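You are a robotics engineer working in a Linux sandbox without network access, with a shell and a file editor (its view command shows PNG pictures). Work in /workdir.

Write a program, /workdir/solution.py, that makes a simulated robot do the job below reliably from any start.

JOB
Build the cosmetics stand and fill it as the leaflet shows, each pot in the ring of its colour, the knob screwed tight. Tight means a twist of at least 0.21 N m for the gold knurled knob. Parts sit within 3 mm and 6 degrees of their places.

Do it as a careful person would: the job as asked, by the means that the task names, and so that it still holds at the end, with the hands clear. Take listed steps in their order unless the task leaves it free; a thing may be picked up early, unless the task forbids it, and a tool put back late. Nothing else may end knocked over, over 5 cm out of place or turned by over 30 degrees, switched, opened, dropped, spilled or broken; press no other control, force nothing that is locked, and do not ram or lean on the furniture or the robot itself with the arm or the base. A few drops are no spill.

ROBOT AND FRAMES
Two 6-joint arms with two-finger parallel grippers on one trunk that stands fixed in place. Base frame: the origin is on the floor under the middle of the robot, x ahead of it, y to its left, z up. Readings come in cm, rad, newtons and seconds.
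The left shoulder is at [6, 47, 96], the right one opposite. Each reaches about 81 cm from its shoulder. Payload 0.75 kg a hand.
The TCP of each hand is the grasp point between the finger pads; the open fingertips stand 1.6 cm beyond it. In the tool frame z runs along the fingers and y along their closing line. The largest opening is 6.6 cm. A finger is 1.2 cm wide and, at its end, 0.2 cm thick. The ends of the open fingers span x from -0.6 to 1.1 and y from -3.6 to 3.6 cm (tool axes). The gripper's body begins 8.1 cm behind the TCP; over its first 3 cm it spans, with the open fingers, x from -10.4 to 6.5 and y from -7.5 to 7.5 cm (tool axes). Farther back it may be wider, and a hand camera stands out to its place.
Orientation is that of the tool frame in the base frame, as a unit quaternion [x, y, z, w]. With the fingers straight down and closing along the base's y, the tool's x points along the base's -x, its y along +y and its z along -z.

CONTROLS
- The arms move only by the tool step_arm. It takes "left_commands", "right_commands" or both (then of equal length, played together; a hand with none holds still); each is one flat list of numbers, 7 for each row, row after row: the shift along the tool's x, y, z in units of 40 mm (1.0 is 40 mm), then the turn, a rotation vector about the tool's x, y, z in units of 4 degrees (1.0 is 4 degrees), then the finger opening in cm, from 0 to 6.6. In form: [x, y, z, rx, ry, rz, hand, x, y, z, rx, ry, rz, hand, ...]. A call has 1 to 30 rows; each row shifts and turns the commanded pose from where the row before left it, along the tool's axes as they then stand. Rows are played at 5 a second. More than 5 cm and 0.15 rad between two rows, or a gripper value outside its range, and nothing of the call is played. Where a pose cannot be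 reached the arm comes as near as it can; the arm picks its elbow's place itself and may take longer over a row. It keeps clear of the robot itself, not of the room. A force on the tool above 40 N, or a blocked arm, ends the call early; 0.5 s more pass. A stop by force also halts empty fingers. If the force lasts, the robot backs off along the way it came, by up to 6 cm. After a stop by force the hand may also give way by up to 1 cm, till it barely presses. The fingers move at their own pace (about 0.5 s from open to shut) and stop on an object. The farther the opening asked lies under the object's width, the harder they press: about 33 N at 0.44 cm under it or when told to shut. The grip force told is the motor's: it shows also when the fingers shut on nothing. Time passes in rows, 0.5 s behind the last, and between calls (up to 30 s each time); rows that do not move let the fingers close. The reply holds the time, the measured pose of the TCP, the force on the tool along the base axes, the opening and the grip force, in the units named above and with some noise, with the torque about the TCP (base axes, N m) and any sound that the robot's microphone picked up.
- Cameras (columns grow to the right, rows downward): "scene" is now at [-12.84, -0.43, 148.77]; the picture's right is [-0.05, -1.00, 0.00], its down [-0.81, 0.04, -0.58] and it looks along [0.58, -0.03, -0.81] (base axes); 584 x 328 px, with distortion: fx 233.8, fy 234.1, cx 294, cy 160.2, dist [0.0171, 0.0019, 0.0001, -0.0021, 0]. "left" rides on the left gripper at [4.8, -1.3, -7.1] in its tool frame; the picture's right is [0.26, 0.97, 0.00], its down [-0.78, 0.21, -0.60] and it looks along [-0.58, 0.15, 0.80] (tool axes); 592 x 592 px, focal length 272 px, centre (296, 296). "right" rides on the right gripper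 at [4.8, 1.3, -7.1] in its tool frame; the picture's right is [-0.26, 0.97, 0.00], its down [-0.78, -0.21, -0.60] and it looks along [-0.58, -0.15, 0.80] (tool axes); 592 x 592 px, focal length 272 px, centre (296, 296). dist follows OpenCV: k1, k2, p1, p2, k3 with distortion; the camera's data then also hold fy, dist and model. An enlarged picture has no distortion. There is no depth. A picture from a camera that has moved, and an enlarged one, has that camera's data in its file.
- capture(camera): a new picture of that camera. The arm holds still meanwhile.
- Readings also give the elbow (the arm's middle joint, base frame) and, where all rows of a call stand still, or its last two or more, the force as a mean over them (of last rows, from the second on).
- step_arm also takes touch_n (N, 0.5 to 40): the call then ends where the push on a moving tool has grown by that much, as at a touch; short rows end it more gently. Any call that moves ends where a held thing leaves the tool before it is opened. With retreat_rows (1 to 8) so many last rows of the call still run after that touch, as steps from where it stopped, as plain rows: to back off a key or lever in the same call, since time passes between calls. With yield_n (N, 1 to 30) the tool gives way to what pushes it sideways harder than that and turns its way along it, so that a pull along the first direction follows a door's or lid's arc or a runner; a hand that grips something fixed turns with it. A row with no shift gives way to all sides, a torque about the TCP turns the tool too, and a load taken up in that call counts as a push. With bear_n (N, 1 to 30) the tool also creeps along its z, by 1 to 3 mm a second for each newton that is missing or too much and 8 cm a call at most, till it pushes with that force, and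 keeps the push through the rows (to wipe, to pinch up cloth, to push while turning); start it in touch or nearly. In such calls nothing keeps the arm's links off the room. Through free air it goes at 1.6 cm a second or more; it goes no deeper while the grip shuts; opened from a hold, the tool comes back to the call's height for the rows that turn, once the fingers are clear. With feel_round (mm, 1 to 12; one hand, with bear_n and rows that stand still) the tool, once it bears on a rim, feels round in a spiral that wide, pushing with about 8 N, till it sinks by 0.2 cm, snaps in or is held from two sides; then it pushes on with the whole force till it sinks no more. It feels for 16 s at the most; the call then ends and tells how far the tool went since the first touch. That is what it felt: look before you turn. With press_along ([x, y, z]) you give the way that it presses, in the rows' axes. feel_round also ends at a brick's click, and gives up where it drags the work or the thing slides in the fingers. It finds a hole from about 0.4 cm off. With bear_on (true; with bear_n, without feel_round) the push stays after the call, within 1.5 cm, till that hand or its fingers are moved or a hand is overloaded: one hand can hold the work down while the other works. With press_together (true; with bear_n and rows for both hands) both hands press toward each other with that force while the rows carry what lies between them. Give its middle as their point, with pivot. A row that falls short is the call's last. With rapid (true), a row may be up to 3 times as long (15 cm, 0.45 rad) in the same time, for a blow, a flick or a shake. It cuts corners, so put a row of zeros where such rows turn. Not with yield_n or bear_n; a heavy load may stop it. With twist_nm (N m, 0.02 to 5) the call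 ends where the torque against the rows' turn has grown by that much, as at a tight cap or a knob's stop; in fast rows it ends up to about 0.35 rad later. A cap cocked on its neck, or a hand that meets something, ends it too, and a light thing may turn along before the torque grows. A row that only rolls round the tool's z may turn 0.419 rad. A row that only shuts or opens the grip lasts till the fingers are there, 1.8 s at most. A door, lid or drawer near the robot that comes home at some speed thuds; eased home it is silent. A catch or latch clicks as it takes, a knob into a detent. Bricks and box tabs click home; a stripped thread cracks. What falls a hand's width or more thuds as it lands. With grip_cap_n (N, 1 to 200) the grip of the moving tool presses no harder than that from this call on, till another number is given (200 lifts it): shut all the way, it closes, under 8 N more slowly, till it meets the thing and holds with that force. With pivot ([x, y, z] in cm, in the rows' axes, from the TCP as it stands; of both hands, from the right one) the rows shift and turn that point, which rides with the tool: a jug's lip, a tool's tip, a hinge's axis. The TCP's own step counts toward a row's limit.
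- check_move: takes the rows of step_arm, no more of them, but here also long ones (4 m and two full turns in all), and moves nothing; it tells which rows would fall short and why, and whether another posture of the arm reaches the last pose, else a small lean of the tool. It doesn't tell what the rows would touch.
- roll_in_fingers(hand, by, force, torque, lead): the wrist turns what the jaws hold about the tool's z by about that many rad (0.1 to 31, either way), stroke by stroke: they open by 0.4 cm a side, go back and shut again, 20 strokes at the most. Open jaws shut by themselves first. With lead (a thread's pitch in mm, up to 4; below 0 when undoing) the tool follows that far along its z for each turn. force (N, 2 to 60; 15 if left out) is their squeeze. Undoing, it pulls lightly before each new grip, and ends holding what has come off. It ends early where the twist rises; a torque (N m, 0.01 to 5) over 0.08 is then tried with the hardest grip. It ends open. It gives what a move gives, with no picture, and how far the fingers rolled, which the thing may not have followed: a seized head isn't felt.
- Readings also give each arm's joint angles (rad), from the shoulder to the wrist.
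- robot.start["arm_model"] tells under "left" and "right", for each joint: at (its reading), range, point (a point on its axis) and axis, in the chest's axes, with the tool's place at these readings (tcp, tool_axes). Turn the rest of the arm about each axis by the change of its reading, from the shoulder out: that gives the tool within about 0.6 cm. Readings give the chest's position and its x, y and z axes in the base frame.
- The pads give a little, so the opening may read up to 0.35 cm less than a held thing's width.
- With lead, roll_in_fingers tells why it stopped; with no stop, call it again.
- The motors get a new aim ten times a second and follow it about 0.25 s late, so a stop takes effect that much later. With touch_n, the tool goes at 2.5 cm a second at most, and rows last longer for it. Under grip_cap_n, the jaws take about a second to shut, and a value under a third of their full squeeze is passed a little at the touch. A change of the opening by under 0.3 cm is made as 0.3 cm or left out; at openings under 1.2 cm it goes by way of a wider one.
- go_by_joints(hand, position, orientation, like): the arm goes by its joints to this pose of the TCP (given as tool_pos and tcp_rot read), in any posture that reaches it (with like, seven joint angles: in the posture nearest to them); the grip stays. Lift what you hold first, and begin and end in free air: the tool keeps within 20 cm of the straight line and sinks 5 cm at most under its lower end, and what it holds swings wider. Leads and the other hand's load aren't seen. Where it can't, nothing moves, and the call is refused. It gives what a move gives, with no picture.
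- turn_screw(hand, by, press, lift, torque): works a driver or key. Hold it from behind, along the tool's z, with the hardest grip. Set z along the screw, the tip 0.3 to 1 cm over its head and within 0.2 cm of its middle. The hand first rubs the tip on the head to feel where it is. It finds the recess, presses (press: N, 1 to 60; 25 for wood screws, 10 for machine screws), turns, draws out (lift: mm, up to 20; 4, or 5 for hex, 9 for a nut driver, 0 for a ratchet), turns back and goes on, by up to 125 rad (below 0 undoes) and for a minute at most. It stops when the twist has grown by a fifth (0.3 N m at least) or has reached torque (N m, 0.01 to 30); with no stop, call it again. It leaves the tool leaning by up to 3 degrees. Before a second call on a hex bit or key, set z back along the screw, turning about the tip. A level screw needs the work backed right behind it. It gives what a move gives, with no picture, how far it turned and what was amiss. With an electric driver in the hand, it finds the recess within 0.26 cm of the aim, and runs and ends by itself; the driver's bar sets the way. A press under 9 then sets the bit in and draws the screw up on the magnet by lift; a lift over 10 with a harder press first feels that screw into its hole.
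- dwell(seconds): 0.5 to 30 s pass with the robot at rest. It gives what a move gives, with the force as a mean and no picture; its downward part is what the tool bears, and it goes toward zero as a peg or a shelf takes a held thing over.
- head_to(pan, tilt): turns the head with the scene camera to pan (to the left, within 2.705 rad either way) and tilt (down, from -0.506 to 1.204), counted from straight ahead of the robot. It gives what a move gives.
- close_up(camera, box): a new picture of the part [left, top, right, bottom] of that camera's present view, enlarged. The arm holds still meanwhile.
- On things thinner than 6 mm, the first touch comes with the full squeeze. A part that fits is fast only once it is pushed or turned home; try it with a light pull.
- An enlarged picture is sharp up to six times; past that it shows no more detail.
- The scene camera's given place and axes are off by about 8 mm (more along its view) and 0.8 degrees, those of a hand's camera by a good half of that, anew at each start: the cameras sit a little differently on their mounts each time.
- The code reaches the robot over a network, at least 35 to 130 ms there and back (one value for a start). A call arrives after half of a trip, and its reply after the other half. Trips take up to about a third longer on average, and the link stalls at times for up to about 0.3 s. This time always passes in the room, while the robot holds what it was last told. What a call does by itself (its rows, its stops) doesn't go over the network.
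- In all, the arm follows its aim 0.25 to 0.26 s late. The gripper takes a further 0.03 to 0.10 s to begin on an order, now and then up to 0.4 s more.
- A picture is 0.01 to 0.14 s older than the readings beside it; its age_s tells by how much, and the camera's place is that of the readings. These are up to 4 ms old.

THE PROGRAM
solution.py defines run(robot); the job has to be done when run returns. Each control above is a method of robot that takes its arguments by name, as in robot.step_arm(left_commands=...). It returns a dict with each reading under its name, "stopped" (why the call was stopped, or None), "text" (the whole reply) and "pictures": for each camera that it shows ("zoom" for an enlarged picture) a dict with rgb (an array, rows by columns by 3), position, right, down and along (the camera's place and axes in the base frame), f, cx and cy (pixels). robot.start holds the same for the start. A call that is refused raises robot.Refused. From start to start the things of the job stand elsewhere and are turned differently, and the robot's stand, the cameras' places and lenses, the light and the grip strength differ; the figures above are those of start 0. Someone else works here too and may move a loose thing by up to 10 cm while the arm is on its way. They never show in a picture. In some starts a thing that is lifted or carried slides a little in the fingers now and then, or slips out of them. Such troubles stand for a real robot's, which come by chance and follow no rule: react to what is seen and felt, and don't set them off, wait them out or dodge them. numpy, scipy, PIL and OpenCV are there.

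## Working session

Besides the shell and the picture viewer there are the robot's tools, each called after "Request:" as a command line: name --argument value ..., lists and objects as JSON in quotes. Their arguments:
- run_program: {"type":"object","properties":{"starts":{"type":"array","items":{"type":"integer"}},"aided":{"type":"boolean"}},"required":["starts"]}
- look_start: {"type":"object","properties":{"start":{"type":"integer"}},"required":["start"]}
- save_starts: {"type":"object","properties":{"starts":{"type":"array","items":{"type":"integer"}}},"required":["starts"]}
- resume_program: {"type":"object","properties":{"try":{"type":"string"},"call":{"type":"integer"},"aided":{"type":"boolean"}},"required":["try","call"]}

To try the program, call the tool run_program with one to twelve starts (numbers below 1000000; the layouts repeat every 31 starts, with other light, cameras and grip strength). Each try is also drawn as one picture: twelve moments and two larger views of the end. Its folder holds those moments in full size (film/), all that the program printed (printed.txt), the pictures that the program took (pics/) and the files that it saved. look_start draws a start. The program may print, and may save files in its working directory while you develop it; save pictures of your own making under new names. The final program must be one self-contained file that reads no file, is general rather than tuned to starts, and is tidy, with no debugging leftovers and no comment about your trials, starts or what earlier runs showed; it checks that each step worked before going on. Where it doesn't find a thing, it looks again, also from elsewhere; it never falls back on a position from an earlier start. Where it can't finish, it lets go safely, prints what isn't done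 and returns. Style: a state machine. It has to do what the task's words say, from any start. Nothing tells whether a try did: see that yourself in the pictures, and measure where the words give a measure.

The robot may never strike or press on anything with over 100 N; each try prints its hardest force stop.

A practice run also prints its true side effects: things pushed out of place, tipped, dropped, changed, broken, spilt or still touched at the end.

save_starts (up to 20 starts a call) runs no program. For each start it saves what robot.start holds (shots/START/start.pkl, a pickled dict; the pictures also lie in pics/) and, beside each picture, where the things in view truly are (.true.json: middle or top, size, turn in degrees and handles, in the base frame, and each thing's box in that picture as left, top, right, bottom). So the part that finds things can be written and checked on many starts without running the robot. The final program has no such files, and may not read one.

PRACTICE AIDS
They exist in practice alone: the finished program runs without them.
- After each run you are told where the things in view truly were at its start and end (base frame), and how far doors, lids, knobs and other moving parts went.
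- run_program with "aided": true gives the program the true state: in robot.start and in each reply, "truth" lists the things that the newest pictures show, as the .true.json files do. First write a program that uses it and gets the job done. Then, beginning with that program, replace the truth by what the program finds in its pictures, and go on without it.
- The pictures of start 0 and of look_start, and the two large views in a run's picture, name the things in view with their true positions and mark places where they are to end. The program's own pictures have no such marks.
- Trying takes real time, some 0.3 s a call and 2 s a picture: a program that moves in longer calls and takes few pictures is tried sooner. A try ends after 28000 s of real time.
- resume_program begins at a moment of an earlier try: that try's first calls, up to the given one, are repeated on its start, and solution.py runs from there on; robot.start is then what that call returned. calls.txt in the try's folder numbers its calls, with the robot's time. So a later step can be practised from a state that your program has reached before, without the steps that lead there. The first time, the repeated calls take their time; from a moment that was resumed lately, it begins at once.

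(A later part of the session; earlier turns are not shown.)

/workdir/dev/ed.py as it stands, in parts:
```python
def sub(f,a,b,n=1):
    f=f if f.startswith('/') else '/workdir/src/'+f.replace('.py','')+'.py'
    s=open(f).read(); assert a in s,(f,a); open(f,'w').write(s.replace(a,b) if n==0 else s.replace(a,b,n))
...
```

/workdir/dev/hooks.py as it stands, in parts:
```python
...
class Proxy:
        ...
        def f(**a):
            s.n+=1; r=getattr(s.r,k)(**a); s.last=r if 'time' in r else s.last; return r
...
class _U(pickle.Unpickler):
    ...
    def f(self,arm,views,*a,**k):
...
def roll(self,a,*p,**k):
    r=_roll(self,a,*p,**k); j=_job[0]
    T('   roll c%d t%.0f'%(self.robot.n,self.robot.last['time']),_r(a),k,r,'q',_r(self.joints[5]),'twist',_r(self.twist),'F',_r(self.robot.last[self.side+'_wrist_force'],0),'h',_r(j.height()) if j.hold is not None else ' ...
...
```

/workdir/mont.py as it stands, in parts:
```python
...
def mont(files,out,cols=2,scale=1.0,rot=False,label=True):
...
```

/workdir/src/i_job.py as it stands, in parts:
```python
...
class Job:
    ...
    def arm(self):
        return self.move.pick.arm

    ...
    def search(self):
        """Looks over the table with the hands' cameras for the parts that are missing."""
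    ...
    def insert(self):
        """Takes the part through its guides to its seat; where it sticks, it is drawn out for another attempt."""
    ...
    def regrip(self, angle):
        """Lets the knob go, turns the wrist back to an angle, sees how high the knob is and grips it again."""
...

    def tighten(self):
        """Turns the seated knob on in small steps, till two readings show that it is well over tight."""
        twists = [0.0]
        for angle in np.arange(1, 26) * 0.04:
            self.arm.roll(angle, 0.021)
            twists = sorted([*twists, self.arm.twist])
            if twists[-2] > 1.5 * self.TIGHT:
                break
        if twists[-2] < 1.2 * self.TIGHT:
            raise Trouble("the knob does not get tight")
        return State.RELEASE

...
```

```bash
cd /workdir && grep -n -B14 -A30 'TROUBLE' runs/057_start79/trace.txt | cut -c1-170; echo ======; grep -n -B16 -A14 'TROUBLE' runs/057_start89/trace.txt | cut -c1-190
```

```text
714-   glide c874 [0.0, 0.0, -0.67] got [0.02, -0.02, -0.72] F [0.0, 0.0, 3.0] w 1.87 rel goal [-0.07, -0.07, 0.4] [-0.1, -0.1, 0.0]
715-   fit268 lipstick m0.85 n302 moved [-0.04, -0.01, 0.01] [0.0, 0.2, 0.0] doubt mm [0.17, 0.07, 0.1]
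716-   fit269 foot m0.80 n1812 moved [-0.02, 0.01, 0.0] [-0.0, 0.0, 1.9] doubt mm [0.11, 0.06, 0.07]
717-   fit270 tray m0.83 n1239 moved [-0.03, 0.0, 0.0] [-0.0, -0.0, -0.4] doubt mm [0.05, 0.03, 0.0]
718-   glide c877 [0.0, 0.0, -0.44] got [0.09, 0.03, -0.39] F [2.0, 2.0, 4.0] w 1.87 rel goal [0.13, -0.03, -0.0] [0.1, -0.1, -0.0]
719-RELEASE c877 t1172 real2018 
720-   grip 3.6 -> 3.58 0.0 tool moved [-0.02, -0.02, -0.27]
721-   glide c879 [-3.8, -1.61, 6.36] got [-3.9, -1.52, 4.58] F [10.0, 18.0, -1.0] w 3.58 
722-   fit271 foot m0.81 n2100 moved [-0.02, -0.0, -0.01] [0.0, -0.0, -0.1] doubt mm [0.11, 0.06, 0.08]
723-   fit272 lipstick m0.86 n274 moved [0.05, 0.04, -0.05] [-0.0, 0.0, -0.0] doubt mm [0.28, 0.1, 0.24]
724-   fit273 lipstick m0.86 n275 moved [0.06, 0.04, -0.02] [-0.0, -0.1, -0.0] doubt mm [0.24, 0.09, 0.19]
725-SURVEY c881 t1175 real2025 
726-   swing c882 off 2.6 cm 2.2 deg got [-0.04, -0.03, -0.03] dt 1.8
727-CHOOSE c889 t1180 real2031 
728:  TROUBLE there is no way to move the spacer
729-RECOVER c889 t1180 real2047 
730-SURVEY c891 t1198 real2057 
731-CHOOSE c897 t1198 real2062 
732-PICK c897 t1198 real2062 spacer l45 cost 1.2 from [65.7, 17.2, 75.0] lean 0
733-   fit274 spacer m0.96 n249 moved [0.04, -0.01, 0.03] [0.0, 0.0, 0.0] doubt mm [0.33, 0.07, 0.22]
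734-   settle True rounds 2 miss [0.08, 0.04, 0.04] [-0.1, -0.1, -0.1]
735-   glide c902 [1.8, -0.5, -1.75] got [1.74, -0.63, -1.83] F [-12.0, 8.0, 4.0] w 3.83 
736-   glide c903 [0.48, 0.02, -0.34] got [0.51, 0.07, -0.25] F [-12.0, 9.0, 4.0] w 3.83 
737-   glide c904 [0.17, -0.1, -0.31] got [0.21, -0.11, -0.35] F [-13.0, 9.0, 5.0] w 3.83 
738-   grip 0.0 -> 2.09 24.7 tool moved [0.02, -0.03, 0.0]
739-   glide c906 [0.0, 0.0, 4.6] got [-0.25, 0.18, 2.17] F [1.0, -0.0, -8.0] w 2.09 rel goal [11.38, 18.26, -8.41] [0.7, 2.0, -0.0]
740-   glide c907 [0.0, 0.0, 2.43] got [0.12, -0.03, 2.41] F [2.0, -1.0, -8.0] w 2.09 rel goal [11.54, 18.24, -6.0] [0.7, 1.9, -0.0]
741-CARRY c907 t1214 real2078 
742-   swing c908 off 3.6 cm 3.2 deg got [0.06, -0.04, 0.11] dt 0.9
743-LINE_UP c909 t1218 real2084 
744-   fit275 spacer m0.86 n372 moved [0.01, 0.01, 0.03] [-0.4, -1.5, -0.0] doubt mm [0.15, 0.12, 0.07]
745-   fit276 foot m0.75 n729 moved [-0.0, -0.08, -0.0] [-0.1, -0.1, -0.2] doubt mm [0.21, 0.21, 0.24]
746-   swing c912 off 3.3 cm 3.5 deg got [-0.04, 0.05, 0.06] dt 1.8
747-   settle False rounds 7 miss [-0.05, -0.08, -0.09] [-0.0, -0.2, -0.4]
748-   fit277 spacer m0.87 n371 moved [-0.0, -0.0, 0.0] [-0.0, 0.0, -0.0] doubt mm [0.15, 0.12, 0.06]
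749-   fit278 foot m0.88 n673 moved [0.01, 0.03, 0.0] [0.1, -0.0, 0.1] doubt mm [0.21, 0.2, 0.25]
750-   settle True rounds 3 miss [-0.0, 0.03, 0.24] [-0.2, -0.4, -0.0]
751-   fit279 spacer m0.88 n371 moved [0.0, -0.0, 0.0] [-0.0, 0.0, -0.0] doubt mm [0.15, 0.12, 0.06]
752-   fit280 foot m0.88 n653 moved [0.01, 0.01, -0.0] [0.0, -0.0, -0.0] doubt mm [0.21, 0.21, 0.26]
753-INSERT c925 t1235 real2106 
754-   glide c926 [0.0, 0.0, -2.09] got [0.07, 0.05, -2.14] F [1.0, -3.0, 4.0] w 2.09 rel goal [-0.05, 0.12, 8.79] [-0.0, -0.5, 0.0]
755-   fit281 spacer m0.88 n371 moved [-0.0, 0.0, -0.0] [0.0, 0.1, -0.0] doubt mm [0.15, 0.13, 0.06]
756-   fit282 foot m0.90 n864 moved [0.01, -0.02, -0.01] [-0.0, -0.0, 0.0] doubt mm [0.16, 0.15, 0.18]
757-   glide c929 [-0.23, -0.24, -1.39] got [-0.1, 0.05, -1.32] F [0.0, -1.0, 5.0] w 2.09 rel goal [-0.1, 0.07, 7.49] [-0.2, -0.5, -0.0]
758-   glide c930 [0.01, -0.1, -1.41] got [-0.0, 0.0, -1.24] F [1.0, -1.0, 5.0] w 2.09 rel goal [-0.11, 0.07, 6.25] [-0.2, -0.5, 0.0]
======
1-STOW c0 t0 real0 
2-   swing c1 off 0.0 cm 0.0 deg got [-3.53, 4.72, 8.6] dt 1.0
3-   swing c2 off 1.2 cm 1.5 deg got [-6.43, 24.98, 0.5] dt 1.7
4-   swing c6 off 0.0 cm 0.0 deg got [-5.14, -3.43, 7.13] dt 1.0
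5-   swing c7 off 0.8 cm 0.9 deg got [-8.46, -10.03, -0.19] dt 1.3
6-LOCATE c10 t10 real10 
7-CALIBRATE c18 t12 real18 
8-SURVEY c65 t100 real122 
9-CHOOSE c71 t100 real130 
10-PICK c71 t100 real130 column l57 cost 2.9 from [60.0, 21.0, 75.0] lean 0
11-   fit001 column m0.80 n1399 moved [-0.1, -0.15, 0.0] [-0.0, -0.6, -1.0] doubt mm [0.22, 0.03, 0.09]
12-   settle False rounds 4 miss [-0.94, 0.16, -0.09] [-0.3, -1.4, -1.9]
13-   glide c78 [1.73, -0.33, -2.26] got [2.05, -1.28, -0.08] F [-9.0, 8.0, 37.0] w 5.61 
14:  TROUBLE the left arm stopped: stopped in row 3 (left hand): the force on the tool passed its limit at 40 N (the readings are from after the stop); the commanded pose is now the measured
15-RECOVER c79 t118 real157 
16-   grip 5.58 -> 5.6 0.1 tool moved [0.01, -0.01, 0.02]
17-   glide c83 [-5.4, 1.68, 2.03] got [-5.52, 1.6, 1.17] F [8.0, -6.0, -8.0] w 5.6 
18-SURVEY c83 t123 real167 
19-CHOOSE c90 t127 real174 
20-PICK c90 t127 real175 column l65 cost 3.0 from [54.1, 16.5, 75.0] lean 0
21-   fit002 column m0.78 n1388 moved [0.01, 0.0, 0.05] [-0.3, 0.1, -1.0] doubt mm [0.03, 0.22, 0.08]
22-   settle True rounds 3 miss [0.12, -0.03, 0.02] [0.1, -0.1, 0.1]
23-   glide c96 [-0.15, -2.38, -0.98] got [-0.03, -2.37, -0.79] F [-10.0, 5.0, 5.0] w 5.6 
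24-   glide c97 [-0.16, -0.56, -0.45] got [-0.11, -0.6, -0.39] F [-6.0, 3.0, 4.0] w 5.6 
25-   glide c98 [-0.06, -0.23, -0.18] got [-0.08, -0.25, -0.16] F [-10.0, 4.0, 4.0] w 5.6 
26-   grip 0.0 -> 3.88 32.8 tool moved [0.09, -0.02, -0.03]
27-   glide c100 [0.0, 0.0, 4.6] got [0.05, -0.0, 3.09] F [15.0, -4.0, -10.0] w 3.88 rel goal [-13.36, 5.63, 2.15] [-1.1, 0.3, -6.1]
28-   glide c101 [0.0, 0.0, 1.51] got [0.02, 0.02, 1.44] F [14.0, -5.0, -9.0] w 3.88 rel goal [-13.38, 5.65, 3.59] [-1.1, 0.3, -6.0]
--
212-   fit050 foot m0.73 n1747 moved [0.0, -0.01, -0.02] [-0.1, -0.1, -0.0] doubt mm [0.02, 0.06, 0.08]
213-RELEASE c311 t425 real623 
214-   grip 5.6 -> 5.64 0.1 tool moved [-0.02, 0.06, 0.07]
215-   glide c313 [1.74, -3.02, 6.77] got [1.45, -3.2, 4.51] F [8.0, 7.0, -7.0] w 5.64 
216-   fit051 foot m0.75 n2945 moved [-0.0, 0.0, -0.03] [-0.1, -0.0, -0.0] doubt mm [0.03, 0.05, 0.07]
217-   fit052 blue pot m0.78 n600 moved [-0.02, -0.06, 0.02] [-0.1, -0.1, -0.0] doubt mm [0.06, 0.12, 0.11]
218-   fit053 blue pot m0.79 n602 moved [-0.02, -0.06, 0.04] [-0.0, -0.1, 0.0] doubt mm [0.05, 0.11, 0.11]
219-SURVEY c315 t429 real633 
220-   swing c316 off 2.8 cm 2.5 deg got [0.01, 0.07, 0.13] dt 2.3
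221-CHOOSE c323 t436 real643 
222-PICK c323 t436 real650 ASIDE purple pot r75 cost 9.9 from [29.6, -26.7, 76.0] lean 90
223-   fit054 purple pot m0.80 n334 moved [0.06, 0.01, -0.2] [-0.0, -1.6, 0.5] doubt mm [0.11, 0.07, 0.28]
224-   settle True rounds 3 miss [-0.04, 0.01, 0.04] [0.0, -0.2, 0.1]
225-   glide c329 [0.7, -0.01, -2.46] got [0.5, -0.32, -2.6] F [-4.0, -2.0, 5.0] w 5.64 
226-   glide c330 [0.35, 0.31, -0.44] got [0.01, 0.01, -0.0] F [-4.0, -2.0, 3.0] w 5.64 
227-   glide c331 [0.42, 0.3, -0.73] got [0.02, 0.03, -0.0] F [-3.0, -3.0, 2.0] w 5.64 
228:  TROUBLE the hand does not get to the purple pot
229-RECOVER c331 t457 real665 
230-   grip 5.6 -> 5.64 0.1 tool moved [-0.0, 0.01, 0.0]
231-   glide c335 [-1.46, 0.28, 7.25] got [-1.48, -0.18, 6.76] F [1.0, -0.0, -8.0] w 5.64 
232-SURVEY c335 t462 real669 
233-CHOOSE c342 t469 real678 
234-PICK c342 t469 real681 ASIDE purple pot r90 cost 9.0 from [29.6, -26.7, 75.9] lean 91
235-   fit055 purple pot m0.80 n366 moved [0.03, 0.03, 0.03] [0.0, 0.0, -0.1] doubt mm [0.11, 0.1, 0.27]
236-   settle True rounds 2 miss [0.03, -0.07, -0.02] [0.1, -0.1, -0.5]
237-   glide c347 [0.0, 0.03, -2.62] got [-0.01, 0.05, -2.59] F [2.0, 0.0, 5.0] w 5.64 
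238-   glide c348 [0.03, -0.02, -0.63] got [-0.05, 0.01, -0.64] F [1.0, 1.0, 5.0] w 5.64 
239-   glide c349 [0.09, -0.04, -0.29] got [-0.03, -0.04, -0.36] F [-0.0, -0.0, 5.0] w 5.64 
240-   grip 0.0 -> 4.21 5.0 tool moved [0.09, -0.09, -0.03]
241-   glide c351 [0.0, 0.0, 4.6] got [-0.48, -0.49, 3.91] F [-1.0, -0.0, -8.0] w 4.21 
242-CARRY c351 t487 real698 
```

```bash
cd /workdir && cat > dev/q57.py <<'E'
import glob,re
for r in sorted(glob.glob('/workdir/runs/04[79]_*')+glob.glob('/workdir/runs/05[267]_*')):
    try: t=open(r+'/trace.txt').read()
    except: continue
    for m in re.finditer(r'\nTIGHTEN',t):
        pre=t[:m.start()]; seg=t[m.start()+1:]; g=re.findall(r'grip 0.0 -> ([\d.]+) ([\d.]+)',pre)[-1]
        body=re.split(r'\n(?=[A-Z])',seg)
        tw=re.findall(r'twist (-?[\d.]+) F',body[0]); f=re.search(r'foot m[\d.]+ n\d+ moved (\[[^\]]*\]) (\[[^\]]*\])',body[1])
        print(r[14:],g,' '.join(x.replace('0.','.') for x in tw),'|',f and (f[1]+f[2]).replace('0.','.').replace(', ',' '))
E
python3 dev/q57.py; ls runs/057_start79/pics | tail -30
```

```text
047_start36 ('2.89', '26.9') .2 .22 .25 .32 .31 .31 .26 .26 .2 .17 .13 .13 .23 .21 .34 | [-.11 .01 .01][-.1 .0 .7]
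047_start37 ('2.9', '25.0') .22 .22 .17 .14 .12 .13 .07 -.0 .11 .18 .3 .31 .41 .38 | [-.04 .11 .02][.1 -.0 -.1]
047_start38 ('2.89', '30.1') .22 .21 .12 .03 .13 .14 .24 .35 .42 | [-.02 .0 -.01][.1 .0 1.3]
047_start39 ('2.77', '28.5') .27 .37 .42 | [-.02 -.02 .0][-.1 .0 -.0]
047_start43 ('2.9', '21.9') .3 .3 .26 .2 .19 .12 .11 .08 .14 .19 .22 .32 .34 | [-.02 .03 -.0][-.0 .1 -.2]
047_start47 ('2.87', '33.3') .18 .19 .16 .02 .21 .4 .43 | [-.05 .0 .0][-.0 .1 .4]
049_start48 ('2.87', '33.0') .22 .24 .3 .3 .29 .37 .43 | [-.06 -.01 .02][.0 .0 .0]
049_start50 ('2.88', '32.9') .24 .4 .34 | [.0 -.02 -.0][.0 -.0 -.8]
049_start57 ('2.89', '32.7') .22 .21 .23 .28 .27 .28 .28 .26 .22 .24 .22 .27 .33 .28 .3 .33 | [-.01 .0 -.02][.0 .0 -.4]
049_start60 ('2.88', '25.5') .16 .14 .17 .12 .17 .21 .26 .23 .33 .32 | [.05 .0 .04][.1 .0 .2]
049_start63 ('2.88', '25.0') .13 .08 .06 .05 .14 .15 .27 .27 .35 .35 | [.02 .05 .0][.0 .0 .4]
049_start73 ('2.83', '32.7') .26 .35 .37 | [.05 .08 .01][-.0 -.1 -.4]
049_start76 ('2.82', '24.6') .04 .17 .21 .37 .44 | [.0 .01 -.02][-.0 .0 -.2]
052_start103 ('2.77', '23.2') .3 .4 .42 | [.02 -.02 -.01][-.1 -.0 -.5]
052_start52 ('2.92', '26.9') .25 .24 .2 .23 .24 .17 .21 .25 .25 .28 .23 .33 .34 | [-.0 .01 .01][.1 -.0 -.8]
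052_start53 ('2.85', '33.1') .29 .3 .34 .37 | [-.03 .03 .01][.0 .1 -.6]
052_start55 ('2.77', '33.2') .19 .32 .42 | [-.02 .03 -.01][.0 -.0 -.3]
052_start56 ('2.77', '33.4') .44 .43 | [.02 -.0 .01][.0 .0 .6]
052_start58 ('2.82', '32.8') .18 .18 .2 .21 .25 .3 .3 .37 .37 | [-.02 .02 -.02][-.0 .1 -.4]
052_start59 ('2.79', '32.2') .2 .24 .24 .26 .32 .33 | [-.04 -.01 .03][-.0 .1 -.1]
052_start66 ('2.79', '32.2') .3 .35 .5 | [-.06 .01 -.01][.0 -.0 .5]
052_start75 ('2.84', '26.2') .09 .09 .18 .32 .38 | [-.12 .03 .02][.1 .1 -.3]
052_start80 ('2.77', '32.6') .19 .22 .21 .26 .28 .28 .31 .31 .39 .41 | [.03 .13 .0][.0 .1 -.1]
056_start105 ('2.83', '26.3') .3 .38 .32 | [-.05 .06 .01][-.1 .0 -.8]
056_start61 ('2.9', '31.1') .32 .3 .21 .2 .12 .13 .17 .25 .2 .37 | [-.03 .06 .01][-.0 -.0 -.2]
056_start62 ('2.88', '33.0') .16 .12 .08 .09 .17 .27 .35 .28 .24 .36 | [-.01 .04 .02][-.0 -.0 .3]
056_start64 ('2.88', '32.6') .3 .4 .31 .33 | [-.01 .04 -.01][.0 .0 -.4]
056_start65 ('2.89', '33.3') .32 .27 .15 .09 .06 .14 .23 .3 .38 | [-.01 .11 .01][.1 -.0 .0]
056_start67 ('2.78', '33.2') .32 .41 | [.0 -.04 -.03][-.0 -.0 -.3]
056_start68 ('2.85', '31.4') .23 .1 .18 .19 .26 .32 .38 | [-.05 .06 .05][.1 .0 -.5]
056_start69 ('2.88', '33.3') .18 .12 .09 -.01 .09 .21 .38 .48 | [.0 .0 -.0][.0 .1 -.1]
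056_start70 ('2.89', '32.9') .34 .4 | [-.01 -.01 .01][-.0 .0 -.1]
056_start71 ('2.86', '33.1') .26 .44 .17 .32 | [.09 -.02 .01][.0 -.0 .2]
056_start77 ('2.81', '32.7') .13 .16 .25 .28 .33 .41 | [.02 .0 .01][.0 .0 -.1]
056_start82 ('2.89', '26.8') .17 .22 .27 .28 .28 .28 .35 .35 | [.0 .04 -.02][.1 -.1 .1]
057_start78 ('2.88', '32.8') .27 .22 .19 .14 .0 -.0 .06 .23 .34 .29 .32 | [-.02 .1 -.01][.0 .0 -.7]
057_start79 ('2.86', '25.2') .22 .21 .25 .26 .19 .28 .11 .09 .15 .11 .18 .22 .23 .11 .28 .23 -.03 .05 .03 .06 .11 .11 .17 -.01 .04 | [1.03 .14 -.02][.1 .0 -.4]
057_start81 ('2.89', '28.2') .18 .14 .12 .08 .03 .06 .16 .24 .34 .44 | [-.0 -.02 .03][.0 -.0 -.5]
057_start83 ('2.88', '33.2') .29 .3 .27 .2 .18 .11 .03 .06 .1 .25 .27 .35 .4 | [-.02 .02 .01][.1 -.0 .0]
057_start84 ('2.83', '32.9') .29 .34 .35 | [-.04 .03 .01][.0 .0 -.7]
057_start85 ('2.77', '31.4') .19 .28 .32 .34 | [-.02 .01 -.0][.0 .0 .2]
057_start86 ('2.81', '32.6') .02 .09 .2 .29 .45 .45 | [.01 .06 .02][.1 .0 -.3]
057_start87 ('2.86', '30.0') .11 .04 .19 .18 .25 .28 .32 .36 | [-.03 .04 -.01][-.0 .0 -.6]
057_start88 ('2.88', '32.7') .23 .25 .19 .14 .17 .25 .33 .38 | [-.04 .04 .01][.0 -.0 -.5]
057_start89 ('2.89', '32.6') .29 .25 .26 .26 .2 .23 .19 .22 .3 .36 .42 | [-.01 -.04 -.03][-.0 .0 -.3]
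057_start90 ('2.85', '33.6') .1 .08 .11 .13 .22 .34 .42 | [.02 .02 -.01][.0 .0 .4]
057_start96 ('2.84', '20.7') .18 .25 .21 .29 .31 .35 .33 | [-.01 .02 .0][.0 -.1 -.2]
952_zoom.json
952_zoom.png
953_zoom.json
953_zoom.png
954_zoom.json
954_zoom.png
956_zoom.json
956_zoom.png
967_left.json
967_left.png
968_zoom.json
968_zoom.png
976_left.json
976_left.png
977_zoom.json
977_zoom.png
981_left.json
981_left.png
982_zoom.json
982_zoom.png
984_left.json
984_left.png
985_zoom.json
985_zoom.png
995_left.json
995_left.png
996_zoom.json
996_zoom.png
999_zoom.json
999_zoom.png
```

```bash
cd /workdir && cat src/e_arm.py
```

```text
# ------------------------------------------------------------------ arms

class Trouble(Exception):
    """A step did not work as planned."""


class Linkage:
    """Kinematics and bulk of one arm; joint angles are counted alike on both sides."""

    UPPER, CRANK, FORE, HAND = np.hypot(30, 6), np.arctan2(6, 30), 30.0, 19.97
    REACH = 59.0
    LOW = np.array([-2.0, -1.60, 0.15, -2.6, 0.25, -2.9])
    HIGH = np.array([2.0, 1.22, 2.80, 2.6, 2.05, 2.9])

    def __init__(self, hand, chest):
        self.hand, self.base = hand, shift(*np.add(chest, (6, 47 * hand, 0)))
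        self.finger = np.array([(x, r + 0.05 * (FINGERTIP - z), z, r)
                                for z in (1.45, 1.0, 0.4, -0.3, -1.1, -2.0, -3.0, -4.2, -5.5, -7.0)
                                for r in [np.interp(z, (-4, 1.6), (1.05, 0.13))]
                                for half in [np.interp(z, (-6, -5, 1.6), (2.0, 2.7, 0.6)) - r]
                                for x in np.linspace(-half, half, 4 if z > -2.5 else 3)])
        self.palm = np.array([(x, y, -9.3, 1.7) for x in (-1.2, 1.2) for y in np.linspace(-6.2, 6.2, 7)]
                             + [(-1.4, y, -12.0, 3.1) for y in (-1.5, 1.5)]
                             + [(x, y, -12.3, 2.6) for x in (-5.5, -7.5, -9.5) for y in (-1, 1)]
                             + [(3.5, -1.4 * hand, -9.0, 1.5), (5.4, -1.45 * hand, -7.9, 1.8), (0, 0, -16, 3.8)])

    def chain(self, q):
        """The tool's pose, and the places of wrist and elbow."""
        waist = self.base[:3, :3] @ rot_z(q[0])
        elbow = self.base[:3, 3] + waist @ rot_y(q[1] + self.CRANK)[:, 2] * self.UPPER
        fore = waist @ rot_y(q[1] + q[2])
        wrist = elbow + fore[:, 2] * self.FORE
        rot = fore @ rot_z(q[3]) @ rot_y(q[4]) @ rot_z(q[5])
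        return pose(rot, wrist + rot[:, 2] * self.HAND), wrist, elbow

    def tool(self, q):
        return self.chain(q)[0]

    def wrist(self, tools):
        """The wrist's place, counted from the shoulder."""
        return (tools[..., :3, 3] - tools[..., :3, 2] * self.HAND - self.base[:3, 3]) @ self.base[:3, :3]

    def posture(self, tools):
        """The joint angles for each tool pose, with the wrist bent forward."""
        w = self.wrist(tools)
        span = np.linalg.norm(w, axis=-1)
        waist = np.arctan2(w[..., 1], w[..., 0])
        bend = np.arccos(np.clip((span ** 2 - self.UPPER ** 2 - self.FORE ** 2) / (2 * self.UPPER * self.FORE), -1, 1))
        elbow_up = np.arctan2(self.FORE * np.sin(bend), self.UPPER + self.FORE * np.cos(bend))
        upper = np.arccos(w[..., 2] / span) - elbow_up
        cw, sw, cp, sp = np.cos(waist), np.sin(waist), np.cos(upper + bend), np.sin(upper + bend)
        fore = np.stack([np.stack(axis, -1) for axis in
                         ((cw * cp, sw * cp, -sp), (-sw, cw, 0 * sw), (cw * sp, sw * sp, cp))], -2)
        r = fore @ self.base[:3, :3].T @ tools[..., :3, :3]
        return np.stack([waist, upper - self.CRANK, bend + self.CRANK, np.arctan2(r[..., 1, 2], r[..., 0, 2]),
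                         np.arccos(np.clip(r[..., 2, 2], -1, 1)), np.arctan2(r[..., 2, 1], -r[..., 2, 0])], -1)

    def arc(self, start, end, share):
        """A tool pose on the way between two, with the wrist on a smooth curve round the waist's axis."""
        (xa, ya, za), (xb, yb, zb) = self.wrist(start), self.wrist(end)
        flat, rot = complex(xa, ya) ** (1 - share) * complex(xb, yb) ** share, blend(start, end, share)[:3, :3]
        return pose(rot, apply(self.base, (flat.real, flat.imag, za + share * (zb - za))) + rot[:, 2] * self.HAND)

    def reaches(self, tools, spare=0.0):
        q = self.posture(tools)
        within = ((q > self.LOW + 0.1 * spare) & (q < self.HIGH - 0.1 * spare)).all(-1)
        return within & (np.linalg.norm(self.wrist(tools), axis=-1) < self.REACH - spare)

    def fingers(self, opening):
        """Balls (middle and radius) that fill the fingers, in the tool's frame."""
        one = self.finger + (0, opening / 2, 0, 0)
        return np.r_[one, one * (1, -1, 1, 1)]

    def bulk(self, q, opening, load=()):
        """Balls that fill the forearm, the gripper and its load, in the base frame."""
        tool, wrist, elbow = self.chain(q)
        hand = np.r_[self.fingers(opening), self.palm, np.reshape(load, (-1, 4))]
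        fore = np.c_[np.linspace(wrist, elbow, 6), np.full(6, 4.3)]
        return np.r_[np.c_[apply(tool, hand[:, :3]), hand[:, 3]], fore]


class Arm(Linkage):
    """One arm with its gripper and camera. Poses are true ones; `read` is the arm as its motors tell it."""

    OPEN, EMPTY = 6.6, 0.15
    SAG = np.array([0, 0.015, 0.010, 0, 0, 0])
    BACK_OFF = np.array([0.009, 0.032, 0.018, 0, 0, 0])
    STROKE = 2.7          # how far the last joint turns either way
    SLACK = 1.0           # how far the command has to rise before a hand that came down follows
    WAIST_PLAY = 0.004    # how far the waist's command has to turn back before the waist follows

    def __init__(self, robot, side, chest):
        super().__init__(1 if side == "left" else -1, chest)
        self.robot, self.side, self.read = robot, side, Linkage(self.hand, chest)
        self.offsets, self.mount_error, self.mount, self.lens = np.zeros(6), np.eye(4), None, None
        self.take_readings(robot.start)
        self.aim, self.opening, self.waist_way = self.read_pose, self.OPEN, 1
        self.park = self.posture(pose(rot_y(np.pi), (24, 39 * self.hand, 109)))

    def take_readings(self, reply):
        turn, place, self.width, torque = (reply[f"{self.side}_{name}"]
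                                           for name in ("tcp_rot", "tool_pos", "gripper_width", "wrist_torque"))
        self.read_pose = pose(Rotation.from_quat(turn).as_matrix(), place)
        self.twist = -self.read_pose[:3, 2] @ torque

    def find_mount(self):
        """Notes where the readings put the camera on the resting hand."""
        self.call("dwell", seconds=1.0)
        before = self.read_pose
        self.lens = self.robot.capture(camera=self.side)["pictures"][self.side]
        self.call("dwell", seconds=0.5)
        self.mount = inverse(blend(before, self.read_pose, 0.5)) @ camera_pose(self.lens)

    @property
    def joints(self):
        return self.read.posture(self.read_pose) + self.offsets

    @property
    def pose(self):
        return self.tool(self.joints)

    def aim_for(self, true):
        """The command for a true pose, if the joints give way as they do now."""
        return self.read.tool(self.posture(true) - self.joints + self.read.posture(self.aim))

    def as_read(self, move):
        return self.read_pose[:3, :3] @ self.pose[:3, :3].T @ move

    def screen(self):
        """The fingers, as they hide things from the hand's own camera."""
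        return Shape(self.fingers(self.width)), self.pose

    def look(self, points=None, margin=0.0):
        """A view of the hand's camera: the whole picture, or enlarged round some points."""
        box = None
        if points is not None:
            local = apply(inverse(self.pose @ self.mount_error @ self.mount), points)
            depth = np.maximum(local[:, 2:], 2.0)
            pixels = self.lens["f"] * local[:, :2] / depth + (self.lens["cx"], self.lens["cy"])
            whole = self.lens["rgb"].shape[0]
            size = max(np.ptp(pixels, axis=0).max() + 2 * margin * self.lens["f"] / depth.min(), whole / 4)
            if size < 0.85 * whole:
                corner = ((pixels.min(0) + pixels.max(0) - size) / 2).clip(0, whole - size - 0.1)
                box = np.r_[corner, corner + size].round(1).tolist()
        if box:
            view = View(self.robot.close_up(camera=self.side, box=box)["pictures"]["zoom"])
        else:
            view = View(self.robot.capture(camera=self.side)["pictures"][self.side])
        self.read_pose = view.pose @ inverse(self.mount)
        view.pose = self.pose @ self.mount_error @ self.mount
        return view

    def call(self, control, **arguments):
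        try:
            reply = getattr(self.robot, control)(**arguments)
        except self.robot.Refused as refusal:
            self.aim = self.read_pose
            raise Trouble(f"the {self.side} arm refused a move: {refusal}")
        self.take_readings(reply)
        return reply

    def play(self, aims, **options):
        """Steps the command through these poses, one row each."""
        for first in range(0, len(aims), 30):
            rows = []
            for aim in aims[first:first + 30]:
                step = inverse(self.aim) @ aim
                move, turn = (step[:3, 3] / 4).round(3), (vector_of(step[:3, :3]) / (4 * DEG)).round(3)
                self.aim = self.aim @ pose(rot_of(turn * 4 * DEG), move * 4)
                rows += [*move.tolist(), *turn.tolist(), float(self.opening)]
            reply = self.call("step_arm", **{f"{self.side}_commands": rows}, **options)
            if reply["stopped"]:
                self.aim = self.read_pose
                raise Trouble(f"the {self.side} arm stopped: {reply['stopped']}")

    @staticmethod
    def paced(path, shift_step, turn_step):
        """Poses along a path (a function of the share of the way), at most these steps apart, easing in and out."""
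        shares = np.linspace(0, 1, 25)
        poses = [path(share) for share in shares]
        steps = np.array([step_between(a, b, a[:3, 3]) for a, b in zip(poses, poses[1:])])
        sizes = (np.linalg.norm(steps.reshape(-1, 2, 3), axis=2) / (shift_step, turn_step)).max(1)
        way = np.r_[0, np.cumsum(sizes + 1e-6)]
        speeds = np.ones(int(way[-1]) + (3 if way[-1] > 2 else 1))
        if len(speeds) > 3:
            speeds[[0, 1, -2, -1]] = 0.3, 0.7, 0.7, 0.3
        return [path(share) for share in np.interp(np.cumsum(speeds) / speeds.sum() * way[-1], way, shares)]

    def renew_aim(self):
        """Gives a free hand its pose as a new command, if it has come to rest far off the one that was reckoned."""
        distance, angle = apart(self.aim, self.read_pose)
        if distance > 1.8 or angle > 2.5 * DEG:
            with suppress(Trouble):
                self.swing(self.read.posture(self.read_pose) - self.SAG)

    def travel(self, postures):
        """Goes through these postures, with all joints moving evenly between them."""
        self.renew_aim()
        aims, here = [], self.read.posture(self.aim)
        for q in postures:
            there = q - self.offsets - self.SAG
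            aims += self.paced(lambda share: self.read.tool(here + share * (there - here)), 4.4, 0.13)
            here = there
        self.play(aims)
        if norm(self.pose[:3, 3] - self.tool(postures[-1])[:3, 3]) > 4:
            self.aim = self.read_pose
            raise Trouble(f"the {self.side} arm fell short")

    def glide(self, *moves, step=1.5, **options):
        """Shifts the tool along straight lines."""
        aims = [self.aim]
        for move in map(self.as_read, moves):
            start = aims[-1]
            aims += self.paced(lambda share: shift(*move * share) @ start, step, 1.0)
        self.play(aims[1:], **options)

    def sidle(self, aside, down, step):
        """Shifts the tool down and a little aside; where the waist has to turn back, its play is taken up."""
        around = np.cross(UP, (self.pose - self.base)[:3, 3])
        if self.waist_way * aside @ unit(around) < -0.04:
            self.waist_way = -self.waist_way
            aside = aside + around * self.waist_way * self.WAIST_PLAY
        self.glide(aside - UP * down, step=step)

    def draw(self, move, step=1.0):
        """Shifts the tool by at least about this much, however far its command lies the other way."""
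        way, goal = unit(move), self.pose[:3, 3] + move
        for _ in range(5):
            short = (goal - self.pose[:3, 3]) @ way
            if short > 0.3:
                self.glide(way * (short + 0.6 * self.SLACK), step=step)

    def steer(self, target, step):
        """Moves and turns the tool along an arc to a pose."""
        start = self.pose
        self.play(self.paced(lambda share: self.aim_for(self.arc(start, target, share)), step, 0.05 * step))
        if apart(self.pose, target)[1] > 12 * DEG:
            self.aim = self.read_pose
            raise Trouble(f"the {self.side} arm fell short")

    def settle(self, frame, target, play, onward=-UP, rounds=6):
        """Brings a frame that rides with the tool to a target pose, and tells whether it is within the play.

        The joints stick, so each try comes from the same side, the one from which the tool is to go onward.
        """
        self.renew_aim()
        tool = target @ inverse(frame)
        turns_back = self.posture(shift(*onward) @ tool) - self.posture(tool) < (-0.001, -np.inf, -0.003, 0, 0, 0)
        back_off = np.where(turns_back, -self.BACK_OFF, self.BACK_OFF)
        self.waist_way = np.sign(back_off[0])
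        for done in range(rounds + 1):
            here = self.pose @ frame
            miss = step_between(here, target, here[:3, 3])
            square = norm(miss[3:]) < 0.6 * DEG or done > 2
            near = norm(miss[:3] @ target[:3, :3] / play) < 1
            if done == rounds or done and square and near:
                return near
            if square:
                aim = shift(*self.as_read(miss[:3]) * (0.75 if done > 1 else 1)) @ self.aim
            else:
                aim = self.aim_for(tool)
            q = self.read.posture(aim)
            back = shift(*self.read.chain(q - back_off)[1] - self.read.chain(q)[1]) @ aim
            start = self.aim
            away = self.paced(lambda share: blend(start, back, share), 2.0, 0.08)
            self.play([*(away if len(away) > 1 else [blend(start, back, 0.5), back]), blend(back, aim, 0.5), aim, aim])

    def tries(self, aims, **options):
        """Plays rows that may well end early, and tells whether they run to their end."""
        try:
            self.play(aims, **options)
        except Trouble:
            return False
        if "bear_n" in options:
            self.aim = self.read_pose
        return True

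    def feel(self, width, force):
        """Presses what the hand holds down, and feels round for a hole in a spiral of this width in mm."""
        self.tries([self.aim] * 2, bear_n=force, feel_round=width, press_along=(-self.pose[2, :3]).round(3).tolist())

    def roll(self, angle, pace=0.41, **options):
        """Turns the last joint to an angle, and tells whether it gets there."""
        turn = angle - self.read.posture(self.aim)[5]
        return self.tries([self.aim @ spin(a) for a in np.linspace(0, turn, int(abs(turn) / pace) + 2)[1:]], **options)

    def grip(self, opening, **options):
        self.opening = opening
        self.play([self.aim], **options)

    def swing(self, q):
        """Goes by the joints to a posture."""
        aim = self.read.tool(q)
        signs = np.array([-self.hand, 1, 1, -self.hand, 1, -self.hand])
        reply = self.call("go_by_joints", hand=self.side, position=aim[:3, 3].tolist(),
                          orientation=Rotation.from_matrix(aim[:3, :3]).as_quat().tolist(),
                          like=np.insert(q * signs, 2, 0).tolist())
        self.aim = self.read_pose if reply["stopped"] else aim
        if reply["stopped"]:
            raise Trouble(f"the {self.side} arm stopped: {reply['stopped']}")

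    def stow(self):
        """Goes to the parking posture without knowing the room: folded close when it starts on the outer side."""
        q = self.joints
        if q[0] * self.hand > -0.1:
            folded = np.array([q[0], -0.87, 1.9, 0, 1.95, np.pi / 2 * self.hand])
            self.swing(folded)
            self.swing(np.r_[self.park[0], folded[1:]])
        elif self.pose[2, 3] < self.tool(self.park)[2, 3] - 3:
            self.swing(np.minimum(q + (0, -0.22, 0, 0, 0.22, 0), self.HIGH))
        self.swing(self.park)


class Head:
    """The scene camera, which stays turned to the table."""

    def __init__(self, robot, pan):
        self.robot, self.correction = robot, np.eye(4)
        robot.head_to(pan=pan, tilt=0.9)
        self.whole = View(robot.capture(camera="scene")["pictures"]["scene"])

    def look(self, points, columns=1, rows=1):
        """A view round some points, stitched from enlarged pictures."""
        pixels = self.whole.project(apply(inverse(self.correction), points))[0]
        low, high = pixels.min(0).clip(0, self.whole.size - 20), pixels.max(0).clip(20, self.whole.size)
        tile, tiles = (high - low) / (columns, rows), []
        for at in np.ndindex(columns, rows):
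            box = np.r_[(low + tile * at - 3).clip(0), np.minimum(low + tile * at + tile + 3, self.whole.size)]
            tiles.append(self.robot.close_up(camera="scene", box=box.tolist())["pictures"]["zoom"])
        view = View(stitched(tiles))
        view.pose = self.correction @ view.pose
        return view
```

```bash
cd /workdir && ls runs/057_start79/pics | grep png | sort -n | tail -22 | tr '\n' ' '; cat mont.py | head -20; sed -n 1150,1160p runs/057_start79/calls.txt
```

```text
1172_right.png 1173_zoom.png 1180_right.png 1181_zoom.png 1187_right.png 1188_zoom.png 1194_right.png 1195_zoom.png 1201_right.png 1202_zoom.png 1209_right.png 1210_zoom.png 1216_right.png 1217_zoom.png 1246_right.png 1247_zoom.png 1249_zoom.png 1250_zoom.png 1251_zoom.png 1252_zoom.png 1253_zoom.png 1254_zoom.png import sys
from PIL import Image, ImageDraw
def mont(files,out,cols=2,scale=1.0,rot=False,label=True):
    ims=[Image.open(f).convert('RGB') for f in files]
    if rot: ims=[i.rotate(180) for i in ims]
    w=int(max(i.width for i in ims)*scale); h=int(max(i.height for i in ims)*scale)
    rows=(len(ims)+cols-1)//cols
    M=Image.new('RGB',(w*cols,h*rows))
    for k,i in enumerate(ims):
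        i=i.resize((int(i.width*scale),int(i.height*scale)),Image.LANCZOS)
        if label: ImageDraw.Draw(i).text((3,3),files[k].split('/')[-1],fill=(255,255,0))
        M.paste(i,((k%cols)*w,(k//cols)*h))
    M.save(out)
if __name__=='__main__':
    mont(sys.argv[4:],sys.argv[1],int(sys.argv[2]),float(sys.argv[3]))
1150 1563.1 s step_arm
1151 1573.1 s step_arm
1152 1574.0 s step_arm
1153 1575.0 s step_arm
1154 1575.2 s capture
1155 1575.2 s close_up
1156 1578.1 s step_arm
1157 1579.1 s step_arm
1158 1580.1 s step_arm
1159 1581.0 s step_arm
1160 1582.0 s step_arm
```

```bash
cd /workdir && P=runs/057_start79/pics; python3 mont.py v/a.png 3 0.75 $P/1216_right.png $P/1217_zoom.png $P/1210_zoom.png $P/1246_right.png $P/1247_zoom.png $P/1202_zoom.png; ls runs/057_start79/snap | tail -8
```

```text
1129_SCREW.pk
1135_SCREW.pk
1142_SCREW.pk
1150_SCREW.pk
1156_TIGHTEN.pk
1181_RELEASE.pk
1185_SURVEY.pk
1192_FINISH.pk
```

View /workdir/v/a.png

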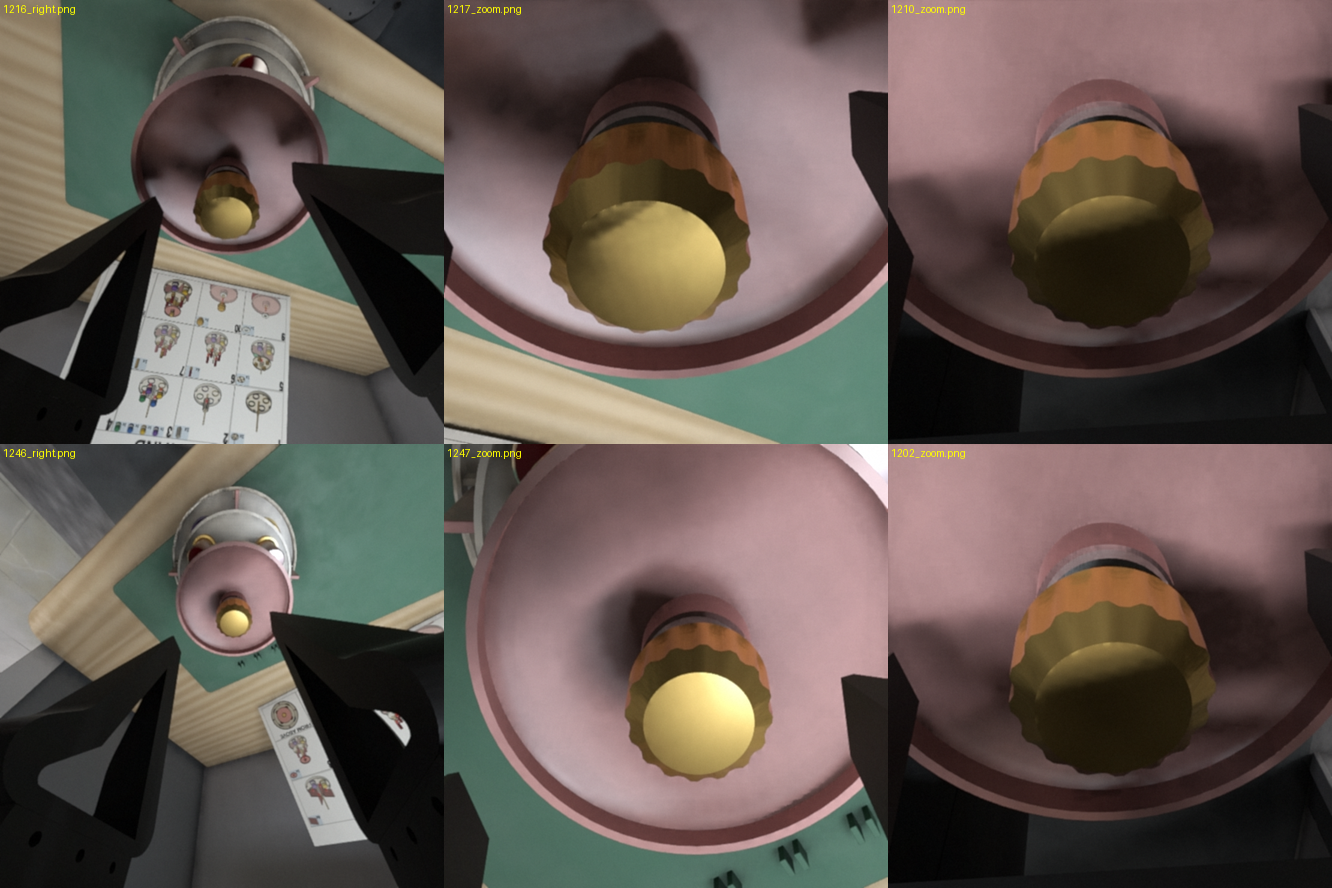

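```bash
cd /workdir && cp -r src /tmp/src_057 && python3 - <<'E'
import sys; sys.path.insert(0,'dev')
from ed import sub
sub('src/i_job.py','''    def tighten(self):
        """Turns the seated knob on in small steps, till two readings show that it is well over tight."""
        twists = [0.0]
        for angle in np.arange(1, 26) * 0.04:
            self.arm.roll(angle, 0.021)
            twists = sorted([*twists, self.arm.twist])
            if twists[-2] > 1.5 * self.TIGHT:
                break
''','''    def twists(self):
        """Turns the seated knob on in small steps and yields each twist; a new grip makes up for the fingers' slip."""
        for stroke in range(4):
            if stroke:
                self.regrip(0.0)
            for angle in np.arange(1, 16) * 0.04:
                if not self.arm.roll(angle, 0.021):
                    break
                yield self.arm.twist

    def tighten(self):
        """Turns the seated knob on till two readings show that it is well over tight."""
        twists = [0.0, 0.0]
        for twist in self.twists():
            twists = sorted([*twists, twist])
            if twists[-2] > 1.5 * self.TIGHT:
                break
''')
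E
cat > dev/opt.py <<'E'
OPT=dict(resume='/workdir/runs/057_start79/snap/1156_TIGHTEN.pk')
E
./build.sh dev/hooks.py; awk 'length>120' src/*.py
```

```text
2837 solution.py
Traceback (most recent call last):
  File "<stdin>", line 3, in <module>
  File "/workdir/dev/ed.py", line 3, in sub
    s=open(f).read(); assert a in s,(f,a); open(f,'w').write(s.replace(a,b) if n==0 else s.replace(a,b,n))
      ~~~~^^^
FileNotFoundError: [Errno 2] No such file or directory: '/workdir/src/src/i_job.py'
```

```bash
cd /workdir && python3 - <<'E'
from PIL import Image
import glob
ss=[79,81,83,84,85,86,87,88,89,90,96,78]
ims=[]
for s in ss:
    fs=sorted(glob.glob(f'runs/057_start{s}/pics/*_right.png')+glob.glob(f'runs/057_start{s}/pics/*_left.png'),key=lambda f:int(f.split('/')[-1].split('_')[0]))
    ims.append(fs[-1])
from mont import mont
mont(ims,'v/a.png',4,0.65)
print(ims)
E
```

```text
['runs/057_start79/pics/1246_right.png', 'runs/057_start81/pics/1188_left.png', 'runs/057_start83/pics/1196_left.png', 'runs/057_start84/pics/1514_left.png', 'runs/057_start85/pics/1224_right.png', 'runs/057_start86/pics/1175_left.png', 'runs/057_start87/pics/1067_left.png', 'runs/057_start88/pics/1030_left.png', 'runs/057_start89/pics/1145_right.png', 'runs/057_start90/pics/1243_right.png', 'runs/057_start96/pics/1036_left.png', 'runs/057_start78/pics/1113_right.png']
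```

View /workdir/v/a.png

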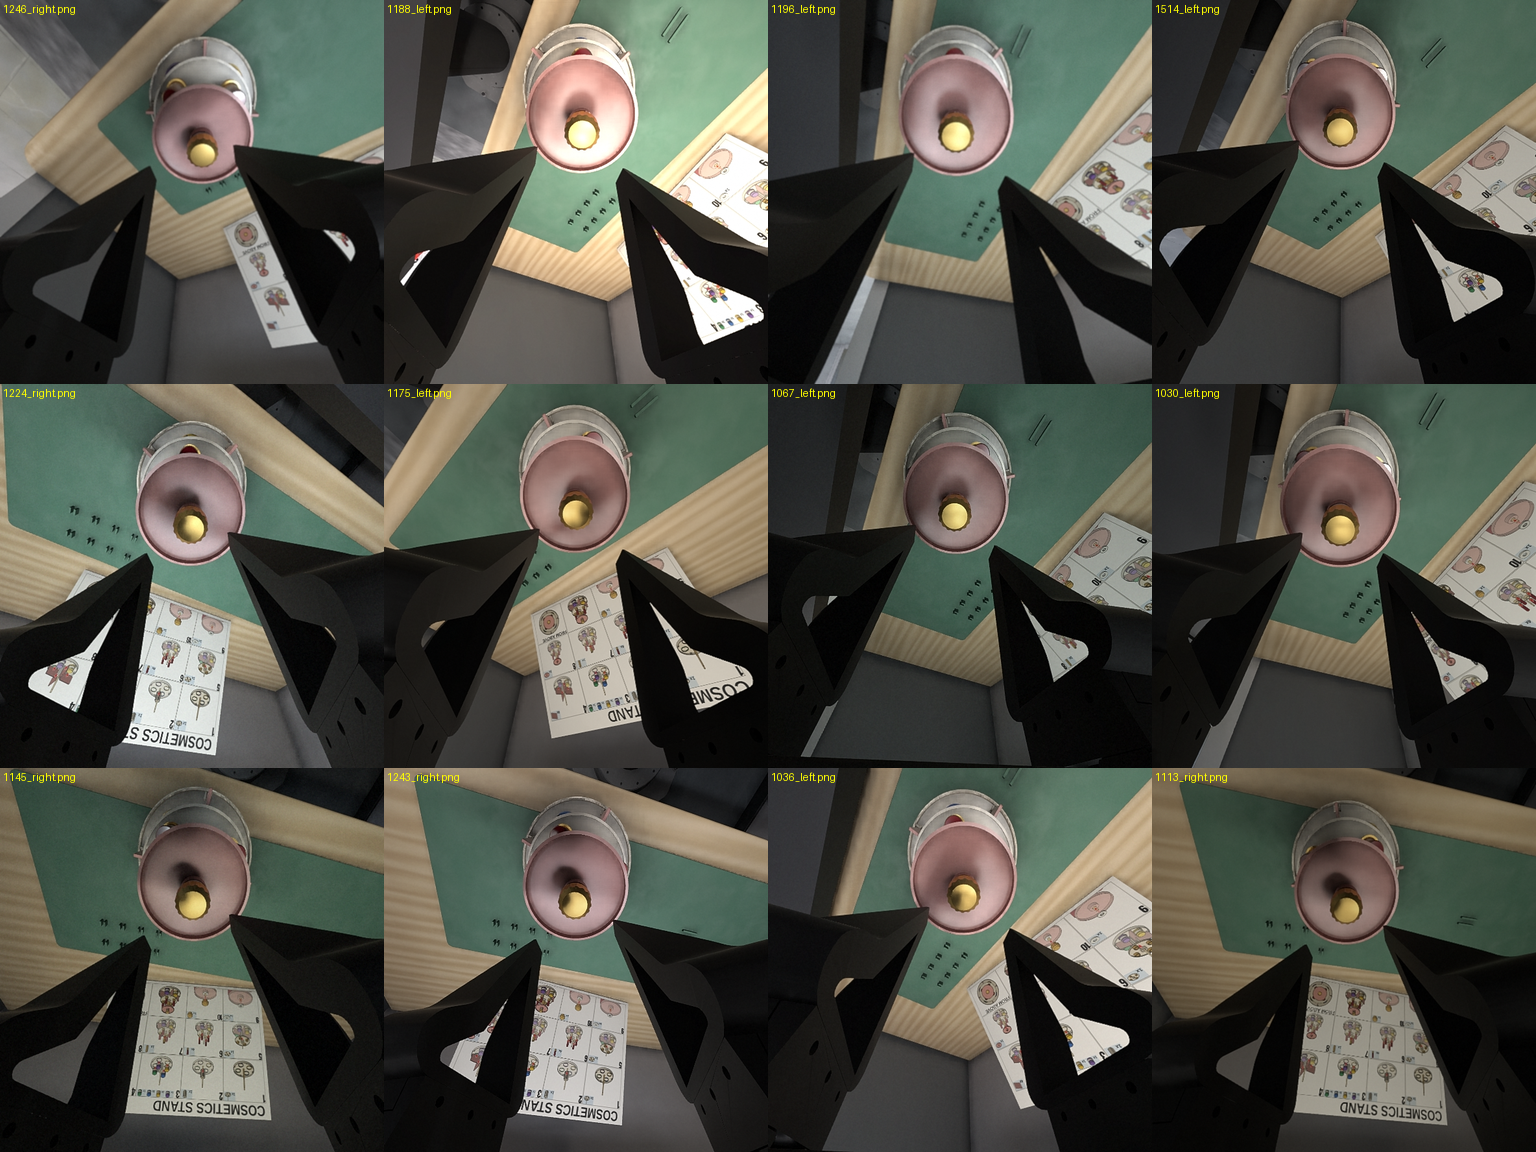

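```bash
cd /workdir && python3 - <<'E'
import sys; sys.path.insert(0,'dev')
from ed import sub
sub('i_job.py','''    def tighten(self):
        """Turns the seated knob on in small steps, till two readings show that it is well over tight."""
        twists = [0.0]
        for angle in np.arange(1, 26) * 0.04:
            self.arm.roll(angle, 0.021)
            twists = sorted([*twists, self.arm.twist])
            if twists[-2] > 1.5 * self.TIGHT:
                break
''','''    def twists(self):
        """Turns the seated knob on in small steps and yields each twist; a new grip makes up for the fingers' slip."""
        for stroke in range(4):
            if stroke:
                self.regrip(0.0)
            for angle in np.arange(1, 16) * 0.04:
                if not self.arm.roll(angle, 0.021):
                    break
                yield self.arm.twist

    def tighten(self):
        """Turns the seated knob on till two readings show that it is well over tight."""
        twists = [0.0, 0.0]
        for twist in self.twists():
            twists = sorted([*twists, twist])
            if twists[-2] > 1.5 * self.TIGHT:
                break
''')
E
./build.sh dev/hooks.py; awk 'length>120' src/*.py; diff -r /tmp/src_057 src; cat dev/opt.py
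```

```text
2846 solution.py
diff -r /tmp/src_057/i_job.py src/i_job.py
625a626,635
>     def twists(self):
>         """Turns the seated knob on in small steps and yields each twist; a new grip makes up for the fingers' slip."""
>         for stroke in range(4):
>             if stroke:
>                 self.regrip(0.0)
>             for angle in np.arange(1, 16) * 0.04:
>                 if not self.arm.roll(angle, 0.021):
>                     break
>                 yield self.arm.twist
> 
627,631c637,640
<         """Turns the seated knob on in small steps, till two readings show that it is well over tight."""
<         twists = [0.0]
<         for angle in np.arange(1, 26) * 0.04:
<             self.arm.roll(angle, 0.021)
<             twists = sorted([*twists, self.arm.twist])
---
>         """Turns the seated knob on till two readings show that it is well over tight."""
>         twists = [0.0, 0.0]
>         for twist in self.twists():
>             twists = sorted([*twists, twist])
OPT=dict(resume='/workdir/runs/057_start79/snap/1156_TIGHTEN.pk')
```

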